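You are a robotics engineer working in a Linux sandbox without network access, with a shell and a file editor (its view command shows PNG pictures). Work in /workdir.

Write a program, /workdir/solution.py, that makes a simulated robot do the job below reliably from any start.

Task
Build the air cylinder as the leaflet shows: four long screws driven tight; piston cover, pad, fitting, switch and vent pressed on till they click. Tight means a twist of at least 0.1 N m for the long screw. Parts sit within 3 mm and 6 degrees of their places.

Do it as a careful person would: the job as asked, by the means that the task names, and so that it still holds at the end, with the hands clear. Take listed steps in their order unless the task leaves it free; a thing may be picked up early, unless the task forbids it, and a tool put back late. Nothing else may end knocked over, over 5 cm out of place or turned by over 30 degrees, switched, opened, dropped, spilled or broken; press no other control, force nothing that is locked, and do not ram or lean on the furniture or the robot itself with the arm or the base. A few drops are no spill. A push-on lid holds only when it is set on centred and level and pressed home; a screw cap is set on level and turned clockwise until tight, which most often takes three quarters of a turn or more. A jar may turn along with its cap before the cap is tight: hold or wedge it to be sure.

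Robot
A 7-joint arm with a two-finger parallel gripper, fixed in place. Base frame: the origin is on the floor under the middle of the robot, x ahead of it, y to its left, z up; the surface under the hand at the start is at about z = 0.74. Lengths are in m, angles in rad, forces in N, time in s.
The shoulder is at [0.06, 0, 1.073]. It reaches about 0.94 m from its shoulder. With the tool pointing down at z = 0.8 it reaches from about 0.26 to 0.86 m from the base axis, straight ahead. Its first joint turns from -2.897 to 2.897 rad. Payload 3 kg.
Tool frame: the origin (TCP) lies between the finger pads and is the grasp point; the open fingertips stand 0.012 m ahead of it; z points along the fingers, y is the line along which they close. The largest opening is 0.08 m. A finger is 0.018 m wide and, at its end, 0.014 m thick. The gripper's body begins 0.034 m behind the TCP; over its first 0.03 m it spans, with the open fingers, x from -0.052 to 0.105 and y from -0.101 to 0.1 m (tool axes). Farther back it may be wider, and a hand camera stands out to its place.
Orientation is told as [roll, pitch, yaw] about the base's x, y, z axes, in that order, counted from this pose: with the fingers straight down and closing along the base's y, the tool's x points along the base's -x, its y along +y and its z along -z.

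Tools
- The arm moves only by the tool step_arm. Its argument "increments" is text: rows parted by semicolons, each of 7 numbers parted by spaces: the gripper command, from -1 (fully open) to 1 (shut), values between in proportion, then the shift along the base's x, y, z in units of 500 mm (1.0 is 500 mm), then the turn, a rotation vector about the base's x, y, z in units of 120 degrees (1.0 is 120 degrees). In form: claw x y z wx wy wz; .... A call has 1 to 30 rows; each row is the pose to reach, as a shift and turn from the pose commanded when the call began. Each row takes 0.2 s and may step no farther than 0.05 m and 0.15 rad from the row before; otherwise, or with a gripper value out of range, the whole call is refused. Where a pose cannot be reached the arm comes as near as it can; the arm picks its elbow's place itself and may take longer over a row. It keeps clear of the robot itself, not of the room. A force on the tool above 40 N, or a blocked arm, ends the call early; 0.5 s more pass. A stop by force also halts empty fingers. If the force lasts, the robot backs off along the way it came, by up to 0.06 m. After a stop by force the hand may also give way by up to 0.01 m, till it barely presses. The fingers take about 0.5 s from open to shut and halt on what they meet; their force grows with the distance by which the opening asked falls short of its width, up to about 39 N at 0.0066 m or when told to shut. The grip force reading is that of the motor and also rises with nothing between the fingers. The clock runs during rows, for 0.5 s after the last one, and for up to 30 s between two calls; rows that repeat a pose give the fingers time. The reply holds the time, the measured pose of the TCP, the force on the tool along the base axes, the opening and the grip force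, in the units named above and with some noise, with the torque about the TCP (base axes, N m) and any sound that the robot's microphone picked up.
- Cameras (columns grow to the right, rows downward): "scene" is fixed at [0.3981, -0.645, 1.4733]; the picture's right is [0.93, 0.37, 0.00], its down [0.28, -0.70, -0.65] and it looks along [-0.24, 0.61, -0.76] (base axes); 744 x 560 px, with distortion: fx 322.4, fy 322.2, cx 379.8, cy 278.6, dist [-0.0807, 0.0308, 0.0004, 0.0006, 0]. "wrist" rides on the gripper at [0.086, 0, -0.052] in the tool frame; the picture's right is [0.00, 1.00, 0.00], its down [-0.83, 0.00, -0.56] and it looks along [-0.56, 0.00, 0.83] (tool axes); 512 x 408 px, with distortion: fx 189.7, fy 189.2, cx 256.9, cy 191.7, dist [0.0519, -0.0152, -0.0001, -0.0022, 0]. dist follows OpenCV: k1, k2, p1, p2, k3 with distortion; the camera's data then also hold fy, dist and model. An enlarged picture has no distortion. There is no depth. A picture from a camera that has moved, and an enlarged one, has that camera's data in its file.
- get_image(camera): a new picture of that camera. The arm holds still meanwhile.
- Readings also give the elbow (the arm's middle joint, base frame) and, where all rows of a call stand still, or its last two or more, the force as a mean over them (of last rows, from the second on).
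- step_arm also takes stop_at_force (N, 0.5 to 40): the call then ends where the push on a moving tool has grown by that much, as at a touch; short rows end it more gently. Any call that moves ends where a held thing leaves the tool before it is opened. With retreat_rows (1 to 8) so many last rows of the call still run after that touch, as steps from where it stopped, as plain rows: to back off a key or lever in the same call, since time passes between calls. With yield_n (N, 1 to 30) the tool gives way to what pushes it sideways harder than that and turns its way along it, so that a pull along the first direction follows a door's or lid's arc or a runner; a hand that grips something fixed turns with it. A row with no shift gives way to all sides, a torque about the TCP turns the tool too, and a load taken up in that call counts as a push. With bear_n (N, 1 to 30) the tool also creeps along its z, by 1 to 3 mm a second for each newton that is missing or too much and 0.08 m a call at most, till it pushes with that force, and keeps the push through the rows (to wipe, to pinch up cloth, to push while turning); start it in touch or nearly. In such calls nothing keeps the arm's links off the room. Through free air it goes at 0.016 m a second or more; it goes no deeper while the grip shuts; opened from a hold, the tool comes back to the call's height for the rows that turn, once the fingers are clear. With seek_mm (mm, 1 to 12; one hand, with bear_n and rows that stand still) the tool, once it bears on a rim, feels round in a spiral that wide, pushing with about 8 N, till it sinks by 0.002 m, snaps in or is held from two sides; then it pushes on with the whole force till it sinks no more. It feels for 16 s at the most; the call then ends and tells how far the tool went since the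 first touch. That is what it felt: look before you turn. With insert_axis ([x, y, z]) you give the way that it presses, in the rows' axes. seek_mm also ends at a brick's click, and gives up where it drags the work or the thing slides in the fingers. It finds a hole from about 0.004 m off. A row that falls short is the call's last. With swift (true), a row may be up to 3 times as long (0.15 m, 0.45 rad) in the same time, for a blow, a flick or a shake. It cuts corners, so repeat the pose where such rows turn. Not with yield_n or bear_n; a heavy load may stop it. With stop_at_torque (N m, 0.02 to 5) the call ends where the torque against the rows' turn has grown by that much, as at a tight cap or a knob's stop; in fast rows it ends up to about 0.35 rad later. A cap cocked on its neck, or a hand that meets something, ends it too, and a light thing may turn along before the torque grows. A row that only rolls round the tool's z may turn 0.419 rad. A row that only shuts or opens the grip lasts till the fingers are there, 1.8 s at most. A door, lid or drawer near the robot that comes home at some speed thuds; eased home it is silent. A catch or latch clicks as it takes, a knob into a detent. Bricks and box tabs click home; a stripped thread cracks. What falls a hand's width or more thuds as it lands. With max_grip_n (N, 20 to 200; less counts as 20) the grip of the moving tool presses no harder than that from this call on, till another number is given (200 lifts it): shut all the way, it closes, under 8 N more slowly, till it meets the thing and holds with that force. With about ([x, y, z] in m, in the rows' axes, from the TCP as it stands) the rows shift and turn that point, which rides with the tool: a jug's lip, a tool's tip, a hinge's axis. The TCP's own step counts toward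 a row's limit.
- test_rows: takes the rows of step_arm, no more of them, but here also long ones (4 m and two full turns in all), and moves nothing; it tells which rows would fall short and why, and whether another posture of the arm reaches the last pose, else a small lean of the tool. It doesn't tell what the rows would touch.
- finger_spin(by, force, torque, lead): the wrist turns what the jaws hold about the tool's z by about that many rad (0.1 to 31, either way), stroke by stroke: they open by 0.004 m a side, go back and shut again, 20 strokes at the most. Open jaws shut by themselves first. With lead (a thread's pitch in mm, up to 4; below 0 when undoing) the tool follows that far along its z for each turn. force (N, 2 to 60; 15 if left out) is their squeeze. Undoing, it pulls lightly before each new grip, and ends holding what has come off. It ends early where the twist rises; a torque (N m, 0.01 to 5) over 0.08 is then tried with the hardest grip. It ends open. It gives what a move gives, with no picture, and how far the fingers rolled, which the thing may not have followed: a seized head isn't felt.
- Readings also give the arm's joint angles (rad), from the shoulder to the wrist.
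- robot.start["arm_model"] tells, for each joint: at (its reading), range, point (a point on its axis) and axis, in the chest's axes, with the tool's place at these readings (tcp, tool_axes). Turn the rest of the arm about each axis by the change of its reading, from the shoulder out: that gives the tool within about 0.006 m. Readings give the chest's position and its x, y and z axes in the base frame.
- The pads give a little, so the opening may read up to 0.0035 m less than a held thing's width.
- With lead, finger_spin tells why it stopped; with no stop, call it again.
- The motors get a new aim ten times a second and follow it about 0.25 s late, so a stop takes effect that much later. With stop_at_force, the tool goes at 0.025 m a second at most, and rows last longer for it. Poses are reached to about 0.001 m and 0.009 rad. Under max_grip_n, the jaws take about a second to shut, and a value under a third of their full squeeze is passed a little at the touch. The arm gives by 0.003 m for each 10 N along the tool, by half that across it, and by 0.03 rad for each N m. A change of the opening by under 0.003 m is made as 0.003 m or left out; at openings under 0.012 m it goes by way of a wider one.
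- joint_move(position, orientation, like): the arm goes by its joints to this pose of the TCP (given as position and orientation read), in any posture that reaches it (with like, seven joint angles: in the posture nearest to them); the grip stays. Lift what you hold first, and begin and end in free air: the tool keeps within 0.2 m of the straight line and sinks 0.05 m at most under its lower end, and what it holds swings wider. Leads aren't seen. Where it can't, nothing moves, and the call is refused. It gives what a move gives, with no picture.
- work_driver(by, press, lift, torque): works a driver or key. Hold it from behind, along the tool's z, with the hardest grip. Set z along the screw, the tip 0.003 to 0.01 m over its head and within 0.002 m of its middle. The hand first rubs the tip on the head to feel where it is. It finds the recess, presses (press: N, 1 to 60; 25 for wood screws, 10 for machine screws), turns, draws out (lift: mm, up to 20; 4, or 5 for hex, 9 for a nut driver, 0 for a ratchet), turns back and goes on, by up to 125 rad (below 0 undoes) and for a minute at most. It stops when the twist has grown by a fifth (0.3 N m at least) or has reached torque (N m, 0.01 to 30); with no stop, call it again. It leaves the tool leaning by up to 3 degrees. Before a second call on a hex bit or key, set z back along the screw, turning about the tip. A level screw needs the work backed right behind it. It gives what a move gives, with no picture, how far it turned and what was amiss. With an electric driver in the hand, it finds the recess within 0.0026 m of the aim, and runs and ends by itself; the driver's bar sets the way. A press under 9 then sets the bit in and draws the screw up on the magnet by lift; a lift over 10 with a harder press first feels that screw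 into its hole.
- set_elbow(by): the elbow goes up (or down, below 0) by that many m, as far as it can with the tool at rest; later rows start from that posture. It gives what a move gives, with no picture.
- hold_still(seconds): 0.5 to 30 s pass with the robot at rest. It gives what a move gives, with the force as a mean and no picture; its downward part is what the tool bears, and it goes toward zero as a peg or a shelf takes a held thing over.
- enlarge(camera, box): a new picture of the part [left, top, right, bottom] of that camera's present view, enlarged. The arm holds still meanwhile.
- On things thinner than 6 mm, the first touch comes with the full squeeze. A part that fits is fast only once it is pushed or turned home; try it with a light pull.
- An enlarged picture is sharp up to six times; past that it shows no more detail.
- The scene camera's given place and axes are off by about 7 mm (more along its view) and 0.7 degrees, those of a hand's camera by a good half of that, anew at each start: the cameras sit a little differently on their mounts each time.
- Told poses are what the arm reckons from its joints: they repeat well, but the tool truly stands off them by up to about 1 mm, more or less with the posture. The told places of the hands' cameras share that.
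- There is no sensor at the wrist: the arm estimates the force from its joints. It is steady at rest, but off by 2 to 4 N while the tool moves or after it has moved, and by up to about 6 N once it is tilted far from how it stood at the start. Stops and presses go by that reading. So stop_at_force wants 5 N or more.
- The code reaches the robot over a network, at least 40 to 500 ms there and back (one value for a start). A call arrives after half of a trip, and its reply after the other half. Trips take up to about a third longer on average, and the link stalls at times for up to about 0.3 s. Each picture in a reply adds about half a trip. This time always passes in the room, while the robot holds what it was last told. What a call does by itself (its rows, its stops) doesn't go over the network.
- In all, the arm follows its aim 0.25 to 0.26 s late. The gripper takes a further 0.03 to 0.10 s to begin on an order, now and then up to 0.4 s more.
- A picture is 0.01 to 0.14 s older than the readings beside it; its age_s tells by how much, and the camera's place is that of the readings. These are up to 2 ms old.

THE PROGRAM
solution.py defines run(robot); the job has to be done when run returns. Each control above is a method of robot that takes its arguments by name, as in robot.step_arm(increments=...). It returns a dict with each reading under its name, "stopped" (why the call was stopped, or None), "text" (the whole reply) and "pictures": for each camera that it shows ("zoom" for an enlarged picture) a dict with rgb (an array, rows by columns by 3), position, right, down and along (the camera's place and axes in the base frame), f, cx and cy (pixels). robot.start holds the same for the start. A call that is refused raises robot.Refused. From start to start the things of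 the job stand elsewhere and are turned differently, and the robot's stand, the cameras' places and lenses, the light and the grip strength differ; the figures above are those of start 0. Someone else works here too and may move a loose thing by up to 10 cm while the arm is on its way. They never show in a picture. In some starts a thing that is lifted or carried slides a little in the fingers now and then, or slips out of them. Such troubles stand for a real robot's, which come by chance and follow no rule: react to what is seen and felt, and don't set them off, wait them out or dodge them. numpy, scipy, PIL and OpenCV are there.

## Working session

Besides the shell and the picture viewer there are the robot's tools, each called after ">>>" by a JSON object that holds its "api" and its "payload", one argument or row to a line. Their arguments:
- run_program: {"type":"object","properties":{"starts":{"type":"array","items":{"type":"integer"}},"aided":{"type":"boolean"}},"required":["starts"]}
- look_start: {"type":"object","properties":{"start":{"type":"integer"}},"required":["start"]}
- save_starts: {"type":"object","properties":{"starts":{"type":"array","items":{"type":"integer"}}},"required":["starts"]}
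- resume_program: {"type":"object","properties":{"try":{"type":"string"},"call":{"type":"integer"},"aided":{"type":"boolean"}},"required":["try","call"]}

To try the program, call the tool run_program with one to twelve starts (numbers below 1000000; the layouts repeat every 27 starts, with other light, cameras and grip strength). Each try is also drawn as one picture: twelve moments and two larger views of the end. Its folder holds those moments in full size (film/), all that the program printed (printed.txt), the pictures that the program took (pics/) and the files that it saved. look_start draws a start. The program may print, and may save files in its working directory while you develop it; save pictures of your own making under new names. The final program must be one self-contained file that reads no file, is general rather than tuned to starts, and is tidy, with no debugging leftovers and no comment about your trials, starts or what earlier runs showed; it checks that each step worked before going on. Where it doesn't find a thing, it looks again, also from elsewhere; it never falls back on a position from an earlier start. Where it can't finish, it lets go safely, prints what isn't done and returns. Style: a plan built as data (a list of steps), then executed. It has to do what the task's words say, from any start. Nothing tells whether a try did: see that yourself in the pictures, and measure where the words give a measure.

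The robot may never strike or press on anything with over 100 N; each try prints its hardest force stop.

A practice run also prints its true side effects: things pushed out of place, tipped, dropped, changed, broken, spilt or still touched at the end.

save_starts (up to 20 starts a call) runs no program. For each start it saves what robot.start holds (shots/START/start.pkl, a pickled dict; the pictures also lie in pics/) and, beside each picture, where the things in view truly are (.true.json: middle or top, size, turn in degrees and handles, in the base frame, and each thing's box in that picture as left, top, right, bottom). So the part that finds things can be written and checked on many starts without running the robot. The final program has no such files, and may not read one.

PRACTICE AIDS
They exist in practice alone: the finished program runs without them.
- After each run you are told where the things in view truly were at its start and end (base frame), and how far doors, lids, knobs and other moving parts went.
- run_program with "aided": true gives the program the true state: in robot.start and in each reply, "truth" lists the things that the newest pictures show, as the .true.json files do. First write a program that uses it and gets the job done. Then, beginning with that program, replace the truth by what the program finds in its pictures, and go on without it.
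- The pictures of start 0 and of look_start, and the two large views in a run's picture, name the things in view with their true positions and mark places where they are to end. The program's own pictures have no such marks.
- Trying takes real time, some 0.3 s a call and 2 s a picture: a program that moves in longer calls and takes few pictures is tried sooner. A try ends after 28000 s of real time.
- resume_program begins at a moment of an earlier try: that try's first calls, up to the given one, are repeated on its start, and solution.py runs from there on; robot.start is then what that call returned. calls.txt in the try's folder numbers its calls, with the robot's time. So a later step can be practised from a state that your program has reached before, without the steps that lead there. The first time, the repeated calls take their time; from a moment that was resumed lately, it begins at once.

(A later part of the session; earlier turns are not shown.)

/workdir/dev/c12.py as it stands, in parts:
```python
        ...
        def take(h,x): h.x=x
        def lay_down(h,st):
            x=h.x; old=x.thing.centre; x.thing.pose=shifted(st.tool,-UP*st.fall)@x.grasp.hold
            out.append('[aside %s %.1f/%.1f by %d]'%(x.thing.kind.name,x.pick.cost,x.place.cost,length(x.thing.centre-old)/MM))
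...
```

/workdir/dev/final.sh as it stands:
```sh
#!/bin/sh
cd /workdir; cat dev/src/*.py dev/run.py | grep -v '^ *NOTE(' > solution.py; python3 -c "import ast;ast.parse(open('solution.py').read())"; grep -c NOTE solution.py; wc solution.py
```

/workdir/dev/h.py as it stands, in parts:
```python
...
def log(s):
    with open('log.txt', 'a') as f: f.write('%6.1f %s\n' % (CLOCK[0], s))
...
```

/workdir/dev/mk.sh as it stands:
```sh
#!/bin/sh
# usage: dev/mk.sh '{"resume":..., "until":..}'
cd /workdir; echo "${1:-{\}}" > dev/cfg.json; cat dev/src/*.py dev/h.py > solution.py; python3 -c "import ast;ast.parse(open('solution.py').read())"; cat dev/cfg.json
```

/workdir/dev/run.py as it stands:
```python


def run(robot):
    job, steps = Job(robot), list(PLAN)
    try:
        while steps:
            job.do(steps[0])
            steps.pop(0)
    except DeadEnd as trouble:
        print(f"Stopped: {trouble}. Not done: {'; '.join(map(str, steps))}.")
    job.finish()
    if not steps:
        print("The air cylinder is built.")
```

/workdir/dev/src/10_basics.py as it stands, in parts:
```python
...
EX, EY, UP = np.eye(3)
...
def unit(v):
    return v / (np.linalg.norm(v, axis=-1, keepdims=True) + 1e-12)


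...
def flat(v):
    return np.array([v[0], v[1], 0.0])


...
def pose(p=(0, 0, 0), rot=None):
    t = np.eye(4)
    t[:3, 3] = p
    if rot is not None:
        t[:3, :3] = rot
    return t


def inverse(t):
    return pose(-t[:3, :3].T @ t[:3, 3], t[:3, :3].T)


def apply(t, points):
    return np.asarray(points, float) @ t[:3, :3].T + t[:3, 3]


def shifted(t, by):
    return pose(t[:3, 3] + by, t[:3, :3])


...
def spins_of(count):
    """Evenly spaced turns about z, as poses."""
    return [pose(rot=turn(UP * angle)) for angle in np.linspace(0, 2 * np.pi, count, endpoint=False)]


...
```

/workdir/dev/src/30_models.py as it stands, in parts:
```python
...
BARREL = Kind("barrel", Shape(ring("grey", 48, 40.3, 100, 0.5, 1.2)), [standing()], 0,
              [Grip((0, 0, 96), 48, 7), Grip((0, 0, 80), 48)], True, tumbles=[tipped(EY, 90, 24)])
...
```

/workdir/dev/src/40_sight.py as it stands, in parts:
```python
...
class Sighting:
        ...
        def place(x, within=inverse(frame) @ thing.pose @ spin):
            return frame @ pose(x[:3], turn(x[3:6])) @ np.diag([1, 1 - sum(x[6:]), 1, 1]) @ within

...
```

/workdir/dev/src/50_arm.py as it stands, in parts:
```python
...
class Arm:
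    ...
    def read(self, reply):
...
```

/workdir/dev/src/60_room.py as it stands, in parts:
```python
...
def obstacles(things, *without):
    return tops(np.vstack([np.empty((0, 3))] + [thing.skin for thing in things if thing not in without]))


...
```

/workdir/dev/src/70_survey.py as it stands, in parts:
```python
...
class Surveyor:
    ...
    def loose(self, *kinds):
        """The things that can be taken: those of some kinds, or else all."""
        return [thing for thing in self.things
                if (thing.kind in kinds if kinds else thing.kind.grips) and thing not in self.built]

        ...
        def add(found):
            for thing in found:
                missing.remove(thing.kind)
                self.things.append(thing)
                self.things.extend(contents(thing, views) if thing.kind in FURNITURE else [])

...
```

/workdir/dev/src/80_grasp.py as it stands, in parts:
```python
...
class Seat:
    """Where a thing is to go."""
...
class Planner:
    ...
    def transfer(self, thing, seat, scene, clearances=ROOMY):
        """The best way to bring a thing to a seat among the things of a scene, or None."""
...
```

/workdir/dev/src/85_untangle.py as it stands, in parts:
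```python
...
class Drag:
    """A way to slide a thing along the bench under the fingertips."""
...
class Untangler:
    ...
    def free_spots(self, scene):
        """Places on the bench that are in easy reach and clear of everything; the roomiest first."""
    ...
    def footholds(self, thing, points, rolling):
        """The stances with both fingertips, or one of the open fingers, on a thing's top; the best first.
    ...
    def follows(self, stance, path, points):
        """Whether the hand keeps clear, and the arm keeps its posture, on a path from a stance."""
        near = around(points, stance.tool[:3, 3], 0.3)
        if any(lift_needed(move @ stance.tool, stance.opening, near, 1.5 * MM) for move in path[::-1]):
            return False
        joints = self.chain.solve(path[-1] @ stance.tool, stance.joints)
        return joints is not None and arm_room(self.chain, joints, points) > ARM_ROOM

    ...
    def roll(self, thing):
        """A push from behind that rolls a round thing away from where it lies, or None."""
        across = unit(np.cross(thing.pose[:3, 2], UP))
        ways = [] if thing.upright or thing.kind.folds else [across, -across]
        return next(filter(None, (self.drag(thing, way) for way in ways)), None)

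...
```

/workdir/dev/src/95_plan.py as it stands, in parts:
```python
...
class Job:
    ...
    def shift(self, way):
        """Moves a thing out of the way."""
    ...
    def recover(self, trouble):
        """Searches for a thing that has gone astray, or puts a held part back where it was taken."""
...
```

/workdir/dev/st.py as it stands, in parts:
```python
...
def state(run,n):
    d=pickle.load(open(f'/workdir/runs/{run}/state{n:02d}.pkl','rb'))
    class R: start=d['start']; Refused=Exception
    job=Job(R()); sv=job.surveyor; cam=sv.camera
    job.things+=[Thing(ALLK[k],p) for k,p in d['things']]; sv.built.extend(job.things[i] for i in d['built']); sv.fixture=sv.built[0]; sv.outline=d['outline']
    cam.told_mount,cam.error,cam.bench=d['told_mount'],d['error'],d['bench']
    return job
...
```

```bash
cd /workdir; grep -n "tumbles\|BARREL" dev/src/30_models.py dev/src/20_shapes.py dev/src/40_sight.py dev/src/45_finding.py | cut -c1-200
cat > dev/xroll.py <<'E'
def lay():
    b = job.surveyor.loose(BARREL)[0]
    rest = BARREL.tumbles[0]; rest = shifted(rest, -flat(apply(rest, BARREL.shape.centre)))
    for spot in job.untangler.free_spots(job.things):
        poses = [pose(spot) @ s @ rest @ t for s in spins_of(8) for t in spins_of(8)]
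        tr = job.planner.transfer(b, Seat(poses, 0.02), job.things)
        if tr: break
    log('lay %s fall %s' % (spot, tr.place.fall))
    job.hand.take(tr); job.surveyor.fallen.add(BARREL); job.hand.lay_down(tr.place)
tr = None
for i in range(4):
    try:
        job.recover(tr); lay(); break
    except Trouble as t:
        log('T %s' % t); tr = t
for i in range(2):
    b = job.surveyor.loose(BARREL)[0]; c = b.centre
    way = job.untangler.roll(b)
    log('roll %s %s tumbled %s' % (c, way and (way.path[-1][:3, 3], len(way.path)), b.tumbled))
    if way: job.shift(way); log('after %s' % [t.centre - c for t in job.surveyor.loose(BARREL)])
E
cd dev; export OMP_NUM_THREADS=1 OPENBLAS_NUM_THREADS=1; cat c12.py | head -40; ./mk.sh '{}' ; cat > k4.py <<'E'
from c12 import *
job=state('044_start278',15)
b = job.surveyor.loose(BARREL)[0]
rest = BARREL.tumbles[0]; rest = shifted(rest, -flat(apply(rest, BARREL.shape.centre)))
for spot in job.untangler.free_spots(job.things):
    poses = [pose(spot) @ s @ rest @ t for s in spins_of(8) for t in spins_of(8)]
    tr = job.planner.transfer(b, Seat(poses, 0.02), job.things)
    print(spot, tr and (tr.cost, tr.place.fall))
    if tr: break
b.pose = shifted(tr.place.tool,-UP*tr.place.fall) @ tr.grasp.hold
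way = job.untangler.roll(b); print(b.centre, b.tumbled, way and len(way.path))
E
python3 k4.py
```

```text
dev/src/30_models.py:27:    tumbles: tuple = ()         # further ways in which it may lie after a fall
dev/src/30_models.py:89:                tumbles=[tipped(EY, 90, outer / 2)])
dev/src/30_models.py:125:    tumbles=[tipped(EY, 90, 21), tipped(EY, -90, 21), tipped(EX, -90, 21)])
dev/src/30_models.py:131:    tumbles=[tipped(EY, 90, 6), tipped(EX, 90, 8)])
dev/src/30_models.py:133:              [Grip((0, 0, 3), 50, 3.5), Grip((0, 0, 4), 50, 3)], True, tumbles=[standing()])
dev/src/30_models.py:140:    lean=3 * DEG, phases=5, tumbles=[tipped(EY, 180, 37.45)])
dev/src/30_models.py:151:              phases=8, tumbles=[tipped(EY, 90, 12.5)])
dev/src/30_models.py:153:BARREL = Kind("barrel", Shape(ring("grey", 48, 40.3, 100, 0.5, 1.2)), [standing()], 0,
dev/src/30_models.py:154:              [Grip((0, 0, 96), 48, 7), Grip((0, 0, 80), 48)], True, tumbles=[tipped(EY, 90, 24)])
dev/src/30_models.py:163:    tumbles=[tipped(EY, 180, 18), tipped(EX, 90, 28.8), tipped(EX, -90, 59.6)],
dev/src/30_models.py:168:    tumbles=[lying((3, 0.7), (5.4, 132))])
dev/src/30_models.py:172:    tumbles=[lying((10.75, 0), (15, 16.5)), tipped(EY, 180, 21)])
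dev/src/30_models.py:175:           [Grip((0, 0, 14), 36, closed=31, squash=0.05)], tumbles=[tipped(EY, 90, 18), tipped(EY, 180, 23.5)],
dev/src/30_models.py:184:LOOSE = [FITTING, ROD, SEAL, MAGNET, SEAL, COVER, SPRING, BUMPER, BARREL, CAP, BUSH, WIPER, PAD, VENT]
dev/src/45_finding.py:155:            rests += kind.tumbles
dev/src/45_finding.py:252:    guesses, known, count = [], sweep.known, count + len(kind.tumbles) * (kind in sweep.fallen)
from st import *
import time
tilt=lambda T:round(np.arctan2(T[2,0],-T[2,2])/DEG)
def sim(job):
    out=[]
    class H:
        def take(h,x): h.x=x
        def lay_down(h,st):
            x=h.x; old=x.thing.centre; x.thing.pose=shifted(st.tool,-UP*st.fall)@x.grasp.hold
            out.append('[aside %s %.1f/%.1f by %d]'%(x.thing.kind.name,x.pick.cost,x.place.cost,length(x.thing.centre-old)/MM))
        def drag(h,x):
            old=copy(x.thing); x.thing.pose=x.pick.tool@x.path[-1]@inverse(x.pick.tool)@old.pose
            out.append('[DRAG %s %.1f op%d t%d by %s tw %d]'%(old.kind.name,x.pick.cost,x.pick.opening/MM,tilt(x.pick.tool),np.round(job.frame()[:3,:3].T@(x.thing.centre-old.centre)/MM)[:2],wrap(x.thing.yaw-old.yaw)/DEG))
    job.hand=H(); return out
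if __name__=='__main__':
    job=state('038_start208',21); job.racked_driver=state('037_start208',21).surveyor.loose(DRIVER)[0]
    out=sim(job); t=time.time(); seat=job.rack_seat(12)
    x=job.clear_way(DRIVER,seat) or job.planner.best_transfer(job.parts(DRIVER,seat),seat,job.things,CLEARANCES)
    print(out, x and (x.grasp.grip.point,x.pick.cost,x.place.cost,tilt(x.pick.tool),tilt(x.place.tool),x.place.fall),time.time()-t)
    plot(job,job.surveyor.loose(DRIVER)[0].centre,0.45)
{}
[0.0257 0.7193 0.74  ] (np.float64(1.2275848306556327), np.float64(0.0031917302026981684))
[0.0257 0.7193 0.764 ] True None
```

```bash
cd /workdir; python3 - <<'E'
s=open('dev/xroll.py').read()
s=s[:s.index('for i in range(2):\n    b =')]+'''for sign in (1, -1):
    b = job.surveyor.loose(BARREL)[0]; c = b.centre; U = job.untangler
    d = sign * unit(np.cross(b.pose[:3, 2], UP)); pts = obstacles(job.things, b)
    path = [pose(d * x) for x in np.linspace(0, 0.04, 8)[1:]]
    st = next(s for s in U.footholds(b, pts, d) if U.follows(s, path, pts))
    log('roll %s dir %s tumbled %s' % (c, d, b.tumbled))
    job.shift(Drag(b, st, [inverse(st.tool) @ m @ st.tool for m in path])); log('after %s' % [t.centre - c for t in job.surveyor.loose(BARREL)])
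'''
open('dev/xroll.py','w').write(s)
E
dev/mk.sh '{"resume":"/workdir/runs/044_start278/state15.pkl","until":16,"exec":"/workdir/dev/xroll.py"}'
```

```text
{"resume":"/workdir/runs/044_start278/state15.pkl","until":16,"exec":"/workdir/dev/xroll.py"}
```

>>> {"api": "resume_program", "payload": {
  "try": "044_start278",
  "call": 222
}}

```text
start 278: the program ran to its end; ended at 436 s after 66 calls; force stops 0; side effects: none; picture: runs/047_start278/film.png
truly, at the start (base frame, m): piston rod middle [0.455, 0.576, 0.818], turned -148.0 degrees; piston seal middle [0.391, 0.544, 0.744], turned -60.0 degrees; magnet ring middle [0.069, 0.686, 0.744], turned -33.0 degrees; piston seal middle [0.162, 0.571, 0.744], turned -178.0 degrees; return spring middle [0.068, 0.793, 0.76], turned 65.0 degrees; bumper ring middle [0.207, 0.629, 0.744], turned -108.0 degrees; barrel gasket middle [0.301, 0.507, 0.758], turned -47.0 degrees; cylinder barrel middle [0.543, 0.53, 0.79], turned -48.0 degrees; front cap middle [0.393, 0.345, 0.752], turned 172.0 degrees; rod bush middle [0.538, 0.146, 0.751], turned -37.0 degrees; wiper ring middle [0.589, 0.445, 0.744], turned -60.0 degrees; piston cover middle [0.123, 0.724, 0.744], turned -75.0 degrees; stopper pad middle [0.731, 0.01, 0.751], turned 69.0 degrees; air fitting middle [0.246, 0.591, 0.748], turned -126.0 degrees; vent filter middle [0.192, 0.551, 0.748], turned -99.0 degrees; piston switch middle [0.364, 0.633, 0.775], turned -55.0 degrees
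truly, at the end (base frame, m): piston rod middle [0.47, 0.428, 0.852], turned -159.0 degrees; piston seal middle [0.47, 0.428, 0.809], turned 32.0 degrees; return spring middle [0.47, 0.427, 0.841], turned 22.0 degrees; bumper ring middle [0.47, 0.428, 0.865], turned -140.0 degrees; barrel gasket middle [0.47, 0.427, 0.776], turned -66.0 degrees; cylinder barrel middle [0.47, 0.428, 0.828], turned -176.0 degrees; front cap middle [0.393, 0.345, 0.752], turned 172.0 degrees; rod bush middle [0.538, 0.146, 0.751], turned -37.0 degrees; wiper ring middle [0.589, 0.445, 0.744], turned -60.0 degrees; piston cover middle [0.47, 0.428, 0.817], turned -110.0 degrees; stopper pad middle [0.731, 0.01, 0.751], turned 69.0 degrees; air fitting middle [0.507, 0.391, 0.781], turned -92.0 degrees; vent filter middle [0.192, 0.551, 0.748], turned -99.0 degrees; piston switch middle [0.435, 0.463, 0.787], turned -45.0 degrees; long screw middle [0.616, 0.205, 0.815], turned -55.0 degrees; long screw middle [0.639, 0.173, 0.815], turned -55.0 degrees
real 139 s {'joint_move': [5.0, 14.0], 'enlarge': [14.0, 16.0], 'step_arm': [46.0, 100.0]} cpu 9
```

```bash
cd /workdir; cut -c1-200 runs/047_start278/log.txt | head -70
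```

```text
   0.0 lay [0.02573302 0.7192841  0.74      ] fall 0.0031917302026981684
 341.6   confirm barrel score=0.47 shift=[1.16 -0.15 -0.18]
 341.6   confirm vent score=0.48 shift=[0.18 0.48 0.73]
 343.4   confirm barrel score=0.44 shift=[-0.39 -0.35 -0.24] #1
 348.2 grip barrel short=0.01 opening=46.60 width=48.00
 352.4    REFUSED joint_move: it found no way there; nothing moved
 365.2   confirm barrel score=0.42 shift=[0.19 1.58 0.48]
 365.2 roll [0.02592478 0.72086173 0.76448116] dir [ 0.00813749 -0.99996689  0.        ] tumbled True
 365.2 Drag barrel cost=0.04 opening=26.40 tilt=0.00
 370.8   confirm barrel score=0.55 shift=[-0.55 -0.12 0.06]
 372.7   confirm barrel score=0.44 shift=[-0.09 -0.47 0.42] #2
 380.1 bearing force=[-2.40 1.80 3.30]
 382.4 dragged barrel height=-9.86 push=8.60 force=[-0.80 2.40 1.10] went=[0.10 -40.30 0.00]
 383.8   nearby barrel here=0.19 there=0.48 shift=[0.59 -25.25 0.02]
 383.8   confirm barrel score=0.48 shift=[0.59 -25.25 0.02]
 383.8 after [array([-6.60644413e-05, -6.62353984e-02,  5.78646639e-04])]
 383.8 roll [0.02585871 0.65462633 0.76505981] dir [-0.00888462  0.99996053 -0.        ] tumbled True
 383.8 Drag barrel cost=0.02 opening=26.40 tilt=0.00
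 387.6   confirm barrel score=0.57 shift=[0.26 0.25 -0.00]
 389.3   confirm barrel score=0.46 shift=[-0.15 -0.25 -0.14] #3
 393.6    step_arm: stopped=stopped in row 5: the force on the tool changed by as much a F=[-1.90 1.10 2.40] 
 396.1 bearing force=[-2.20 -0.80 8.80]
 398.3 dragged barrel height=0.04 push=7.20 force=[-1.20 0.00 9.80] went=[-0.30 39.80 1.60]
 399.7   confirm barrel score=0.53 shift=[-0.00 -20.23 0.30]
 399.7 after [array([-1.92661243e-04,  1.94393416e-02,  9.39500370e-05])]
 399.7 == STATE 15 call 266 real 86: put the barrel in its place
 399.7 rehearsed barrel cost=[0.21 0.89]
 399.7 plan barrel cost=[0.21 0.89] fall=20.10 tilt=[0.08 89.99]
 406.0   confirm barrel score=0.43 shift=[0.95 0.13 -0.07]
 407.9   confirm barrel score=0.41 shift=[-0.33 -0.63 -0.58] #4
 412.9 grip barrel short=0.72 opening=46.70 width=48.00
 420.8   holds fits=[0.73 0.71 0.69 0.66 0.59 0.64]
 420.8 aim support=0.73 moved=[-0.08 0.38 0.67] turned=0.33 shift=[0.27 0.34 -0.11] #5
 427.7   holds fits=[0.74 0.72 0.70 0.67 0.43 0.65]
 427.7 aim support=0.74 moved=[-0.12 0.37 0.70] turned=0.34 shift=[-0.65 0.74 -0.80] #6
 430.9 lowered short=-0.14 fall=20.10 force=[-0.80 -0.40 -3.50]
 433.3 locate barrel score=0.52 off=[0.33 -0.35 0.27] lean=0.29 yaw=0.00 shift=[-0.72 0.59 -0.71] #7
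 433.3 == STATE 16 call 286 real 138: end
```

```bash
cd /workdir; dev/mk.sh '{"until":3}'
```

```text
{"until":3}
```

>>> {"api": "run_program", "payload": {
  "starts": [269]
}}

```text
start 269: the program ran to its end; ended at 112 s after 56 calls; force stops 0; side effects: none; picture: runs/048_start269/film.png
truly, at the start (base frame, m): piston rod middle [0.202, 0.729, 0.753], turned -17.0 degrees; piston seal middle [0.104, 0.456, 0.744], turned 7.0 degrees; magnet ring middle [-0.313, 0.487, 0.744], turned -63.0 degrees; piston seal middle [0.003, 0.732, 0.744], turned -13.0 degrees; return spring middle [0.049, 0.612, 0.76], turned -113.0 degrees; bumper ring middle [-0.317, 0.658, 0.744], turned 62.0 degrees; barrel gasket middle [0.019, 0.495, 0.758], turned 13.0 degrees; cylinder barrel middle [0.157, 0.747, 0.79], turned -163.0 degrees; front cap middle [0.236, 0.492, 0.755], turned -2.0 degrees; rod bush middle [0.373, 0.616, 0.751], turned 173.0 degrees; wiper ring middle [0.413, 0.432, 0.744], turned -158.0 degrees; piston cover middle [-0.113, 0.47, 0.744], turned -88.0 degrees; stopper pad middle [0.548, 0.478, 0.751], turned -145.0 degrees; air fitting middle [-0.203, 0.518, 0.748], turned 1.0 degrees; vent filter middle [-0.236, 0.609, 0.748], turned -10.0 degrees; piston switch middle [-0.025, 0.64, 0.775], turned 0.0 degrees
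truly, at the end (base frame, m): piston rod middle [0.202, 0.729, 0.753], turned -17.0 degrees; piston seal middle [0.104, 0.456, 0.744], turned 7.0 degrees; piston seal middle [0.003, 0.732, 0.744], turned -13.0 degrees; return spring middle [0.049, 0.612, 0.76], turned -113.0 degrees; bumper ring middle [-0.317, 0.658, 0.744], turned 62.0 degrees; barrel gasket middle [0.18, 0.585, 0.776], turned -6.0 degrees; cylinder barrel middle [-0.34, 0.573, 0.79], turned -111.0 degrees; front cap middle [0.236, 0.492, 0.755], turned -2.0 degrees; rod bush middle [0.373, 0.616, 0.751], turned 173.0 degrees; wiper ring middle [0.413, 0.432, 0.744], turned -158.0 degrees; piston cover middle [-0.113, 0.47, 0.744], turned -88.0 degrees; stopper pad middle [0.548, 0.478, 0.751], turned -145.0 degrees; air fitting middle [-0.203, 0.518, 0.748], turned 1.0 degrees; vent filter middle [-0.236, 0.609, 0.748], turned -10.0 degrees; piston switch middle [-0.025, 0.64, 0.775], turned 0.0 degrees; long screw middle [0.478, 0.565, 0.815], turned 7.0 degrees
real 149 s {'joint_move': [15.0, 40.0], 'enlarge': [19.0, 23.0], 'step_arm': [22.0, 44.0]} cpu 43
```

```bash
cd /workdir; cut -c1-160 runs/048_start269/log.txt | grep -v "found \|rehearsed" | head -50; dev/final.sh; awk 'length>120' solution.py | wc -l; python3 -m pyflakes solution.py 2>/dev/null | head; grep -n "open(\|pickle\|import " solution.py; cp solution.py dev/final_049.py; cp -r dev/src dev/src_bak8
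```

```text
  27.4 calibration cost=1.08 views=7.00
  27.4 found: fixture, driver rack, electric driver, hand driver, cap holder, switch rack, switch, screw rack, long screw, long screw, long screw, long screw, l
  27.4 == STATE 1 call 22 real 54: move aside the parts that would be hard to get at
  27.4 making room for rod 
  27.4 Transfer barrel cost=0.02 opening=62.00 tilt=0.00
  60.0   confirm seal score=0.51 shift=[-0.26 -0.38 -0.00]
  60.0   confirm barrel score=0.52 shift=[-0.22 0.01 -0.01]
  60.0   confirm rod score=0.40 shift=[0.20 -0.35 -0.01]
  61.6   confirm barrel score=0.52 shift=[-0.09 0.14 -0.29] #1
  67.1 grip barrel short=-0.60 opening=47.30 width=48.00
  77.5   confirm barrel score=0.38 shift=[0.06 -0.28 0.08]
  77.5 == STATE 2 call 36 real 111: put the gasket in its place
  77.5 plan gasket cost=[0.93 0.76] fall=5.00 tilt=[-0.00 0.00]
  88.6   confirm switch score=0.58 shift=[-0.09 -0.22 -0.01]
  88.6   confirm gasket score=0.66 shift=[-0.50 0.19 -0.01]
  88.6   confirm piston cover score=0.57 shift=[-0.44 0.23 0.01]
  88.6   confirm seal score=0.51 shift=[-0.35 0.36 0.00]
  88.6   confirm seal score=0.53 shift=[-0.43 0.38 0.01]
  88.6   confirm spring score=0.50 shift=[-0.46 1.59 0.03]
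  88.6   confirm rod score=0.43 shift=[-0.82 0.15 -0.00]
  90.9   confirm gasket score=0.52 shift=[0.33 0.08 -0.63] #2
  95.4 grip gasket short=-0.42 opening=48.10 width=50.00
 102.0   holds fits=[0.40 0.38 0.36 0.34 0.35 0.35]
 102.0 aim support=0.40 moved=[-0.39 -0.12 -1.13] turned=1.10 shift=[0.01 0.11 0.03] #3
 103.9   holds fits=[0.46 0.43 0.40 0.38 0.37 0.36]
 103.9 aim support=0.46 moved=[-0.75 0.08 -0.58] turned=0.69 shift=[0.11 0.15 0.19] #4
 106.3 lowered short=0.46 fall=5.00 force=[-0.30 1.50 -0.10]
 108.8 locate gasket score=0.65 off=[0.04 -0.06 -0.64] lean=0.09 yaw=0.00 shift=[0.05 0.30 0.15] #5
 108.8 == STATE 3 call 55 real 148: end
0
  2637  16265 132570 solution.py
0
7:from contextlib import suppress
8:from copy import copy
9:from dataclasses import dataclass, field, replace
10:from functools import cached_property, lru_cache
11:from heapq import heapify, heappop, heappush
12:from itertools import cycle, product
13:from operator import attrgetter, itemgetter
15:import cv2
16:import numpy as np
17:from scipy.optimize import least_squares
18:from scipy.spatial import cKDTree
19:from scipy.spatial.transform import Rotation
```

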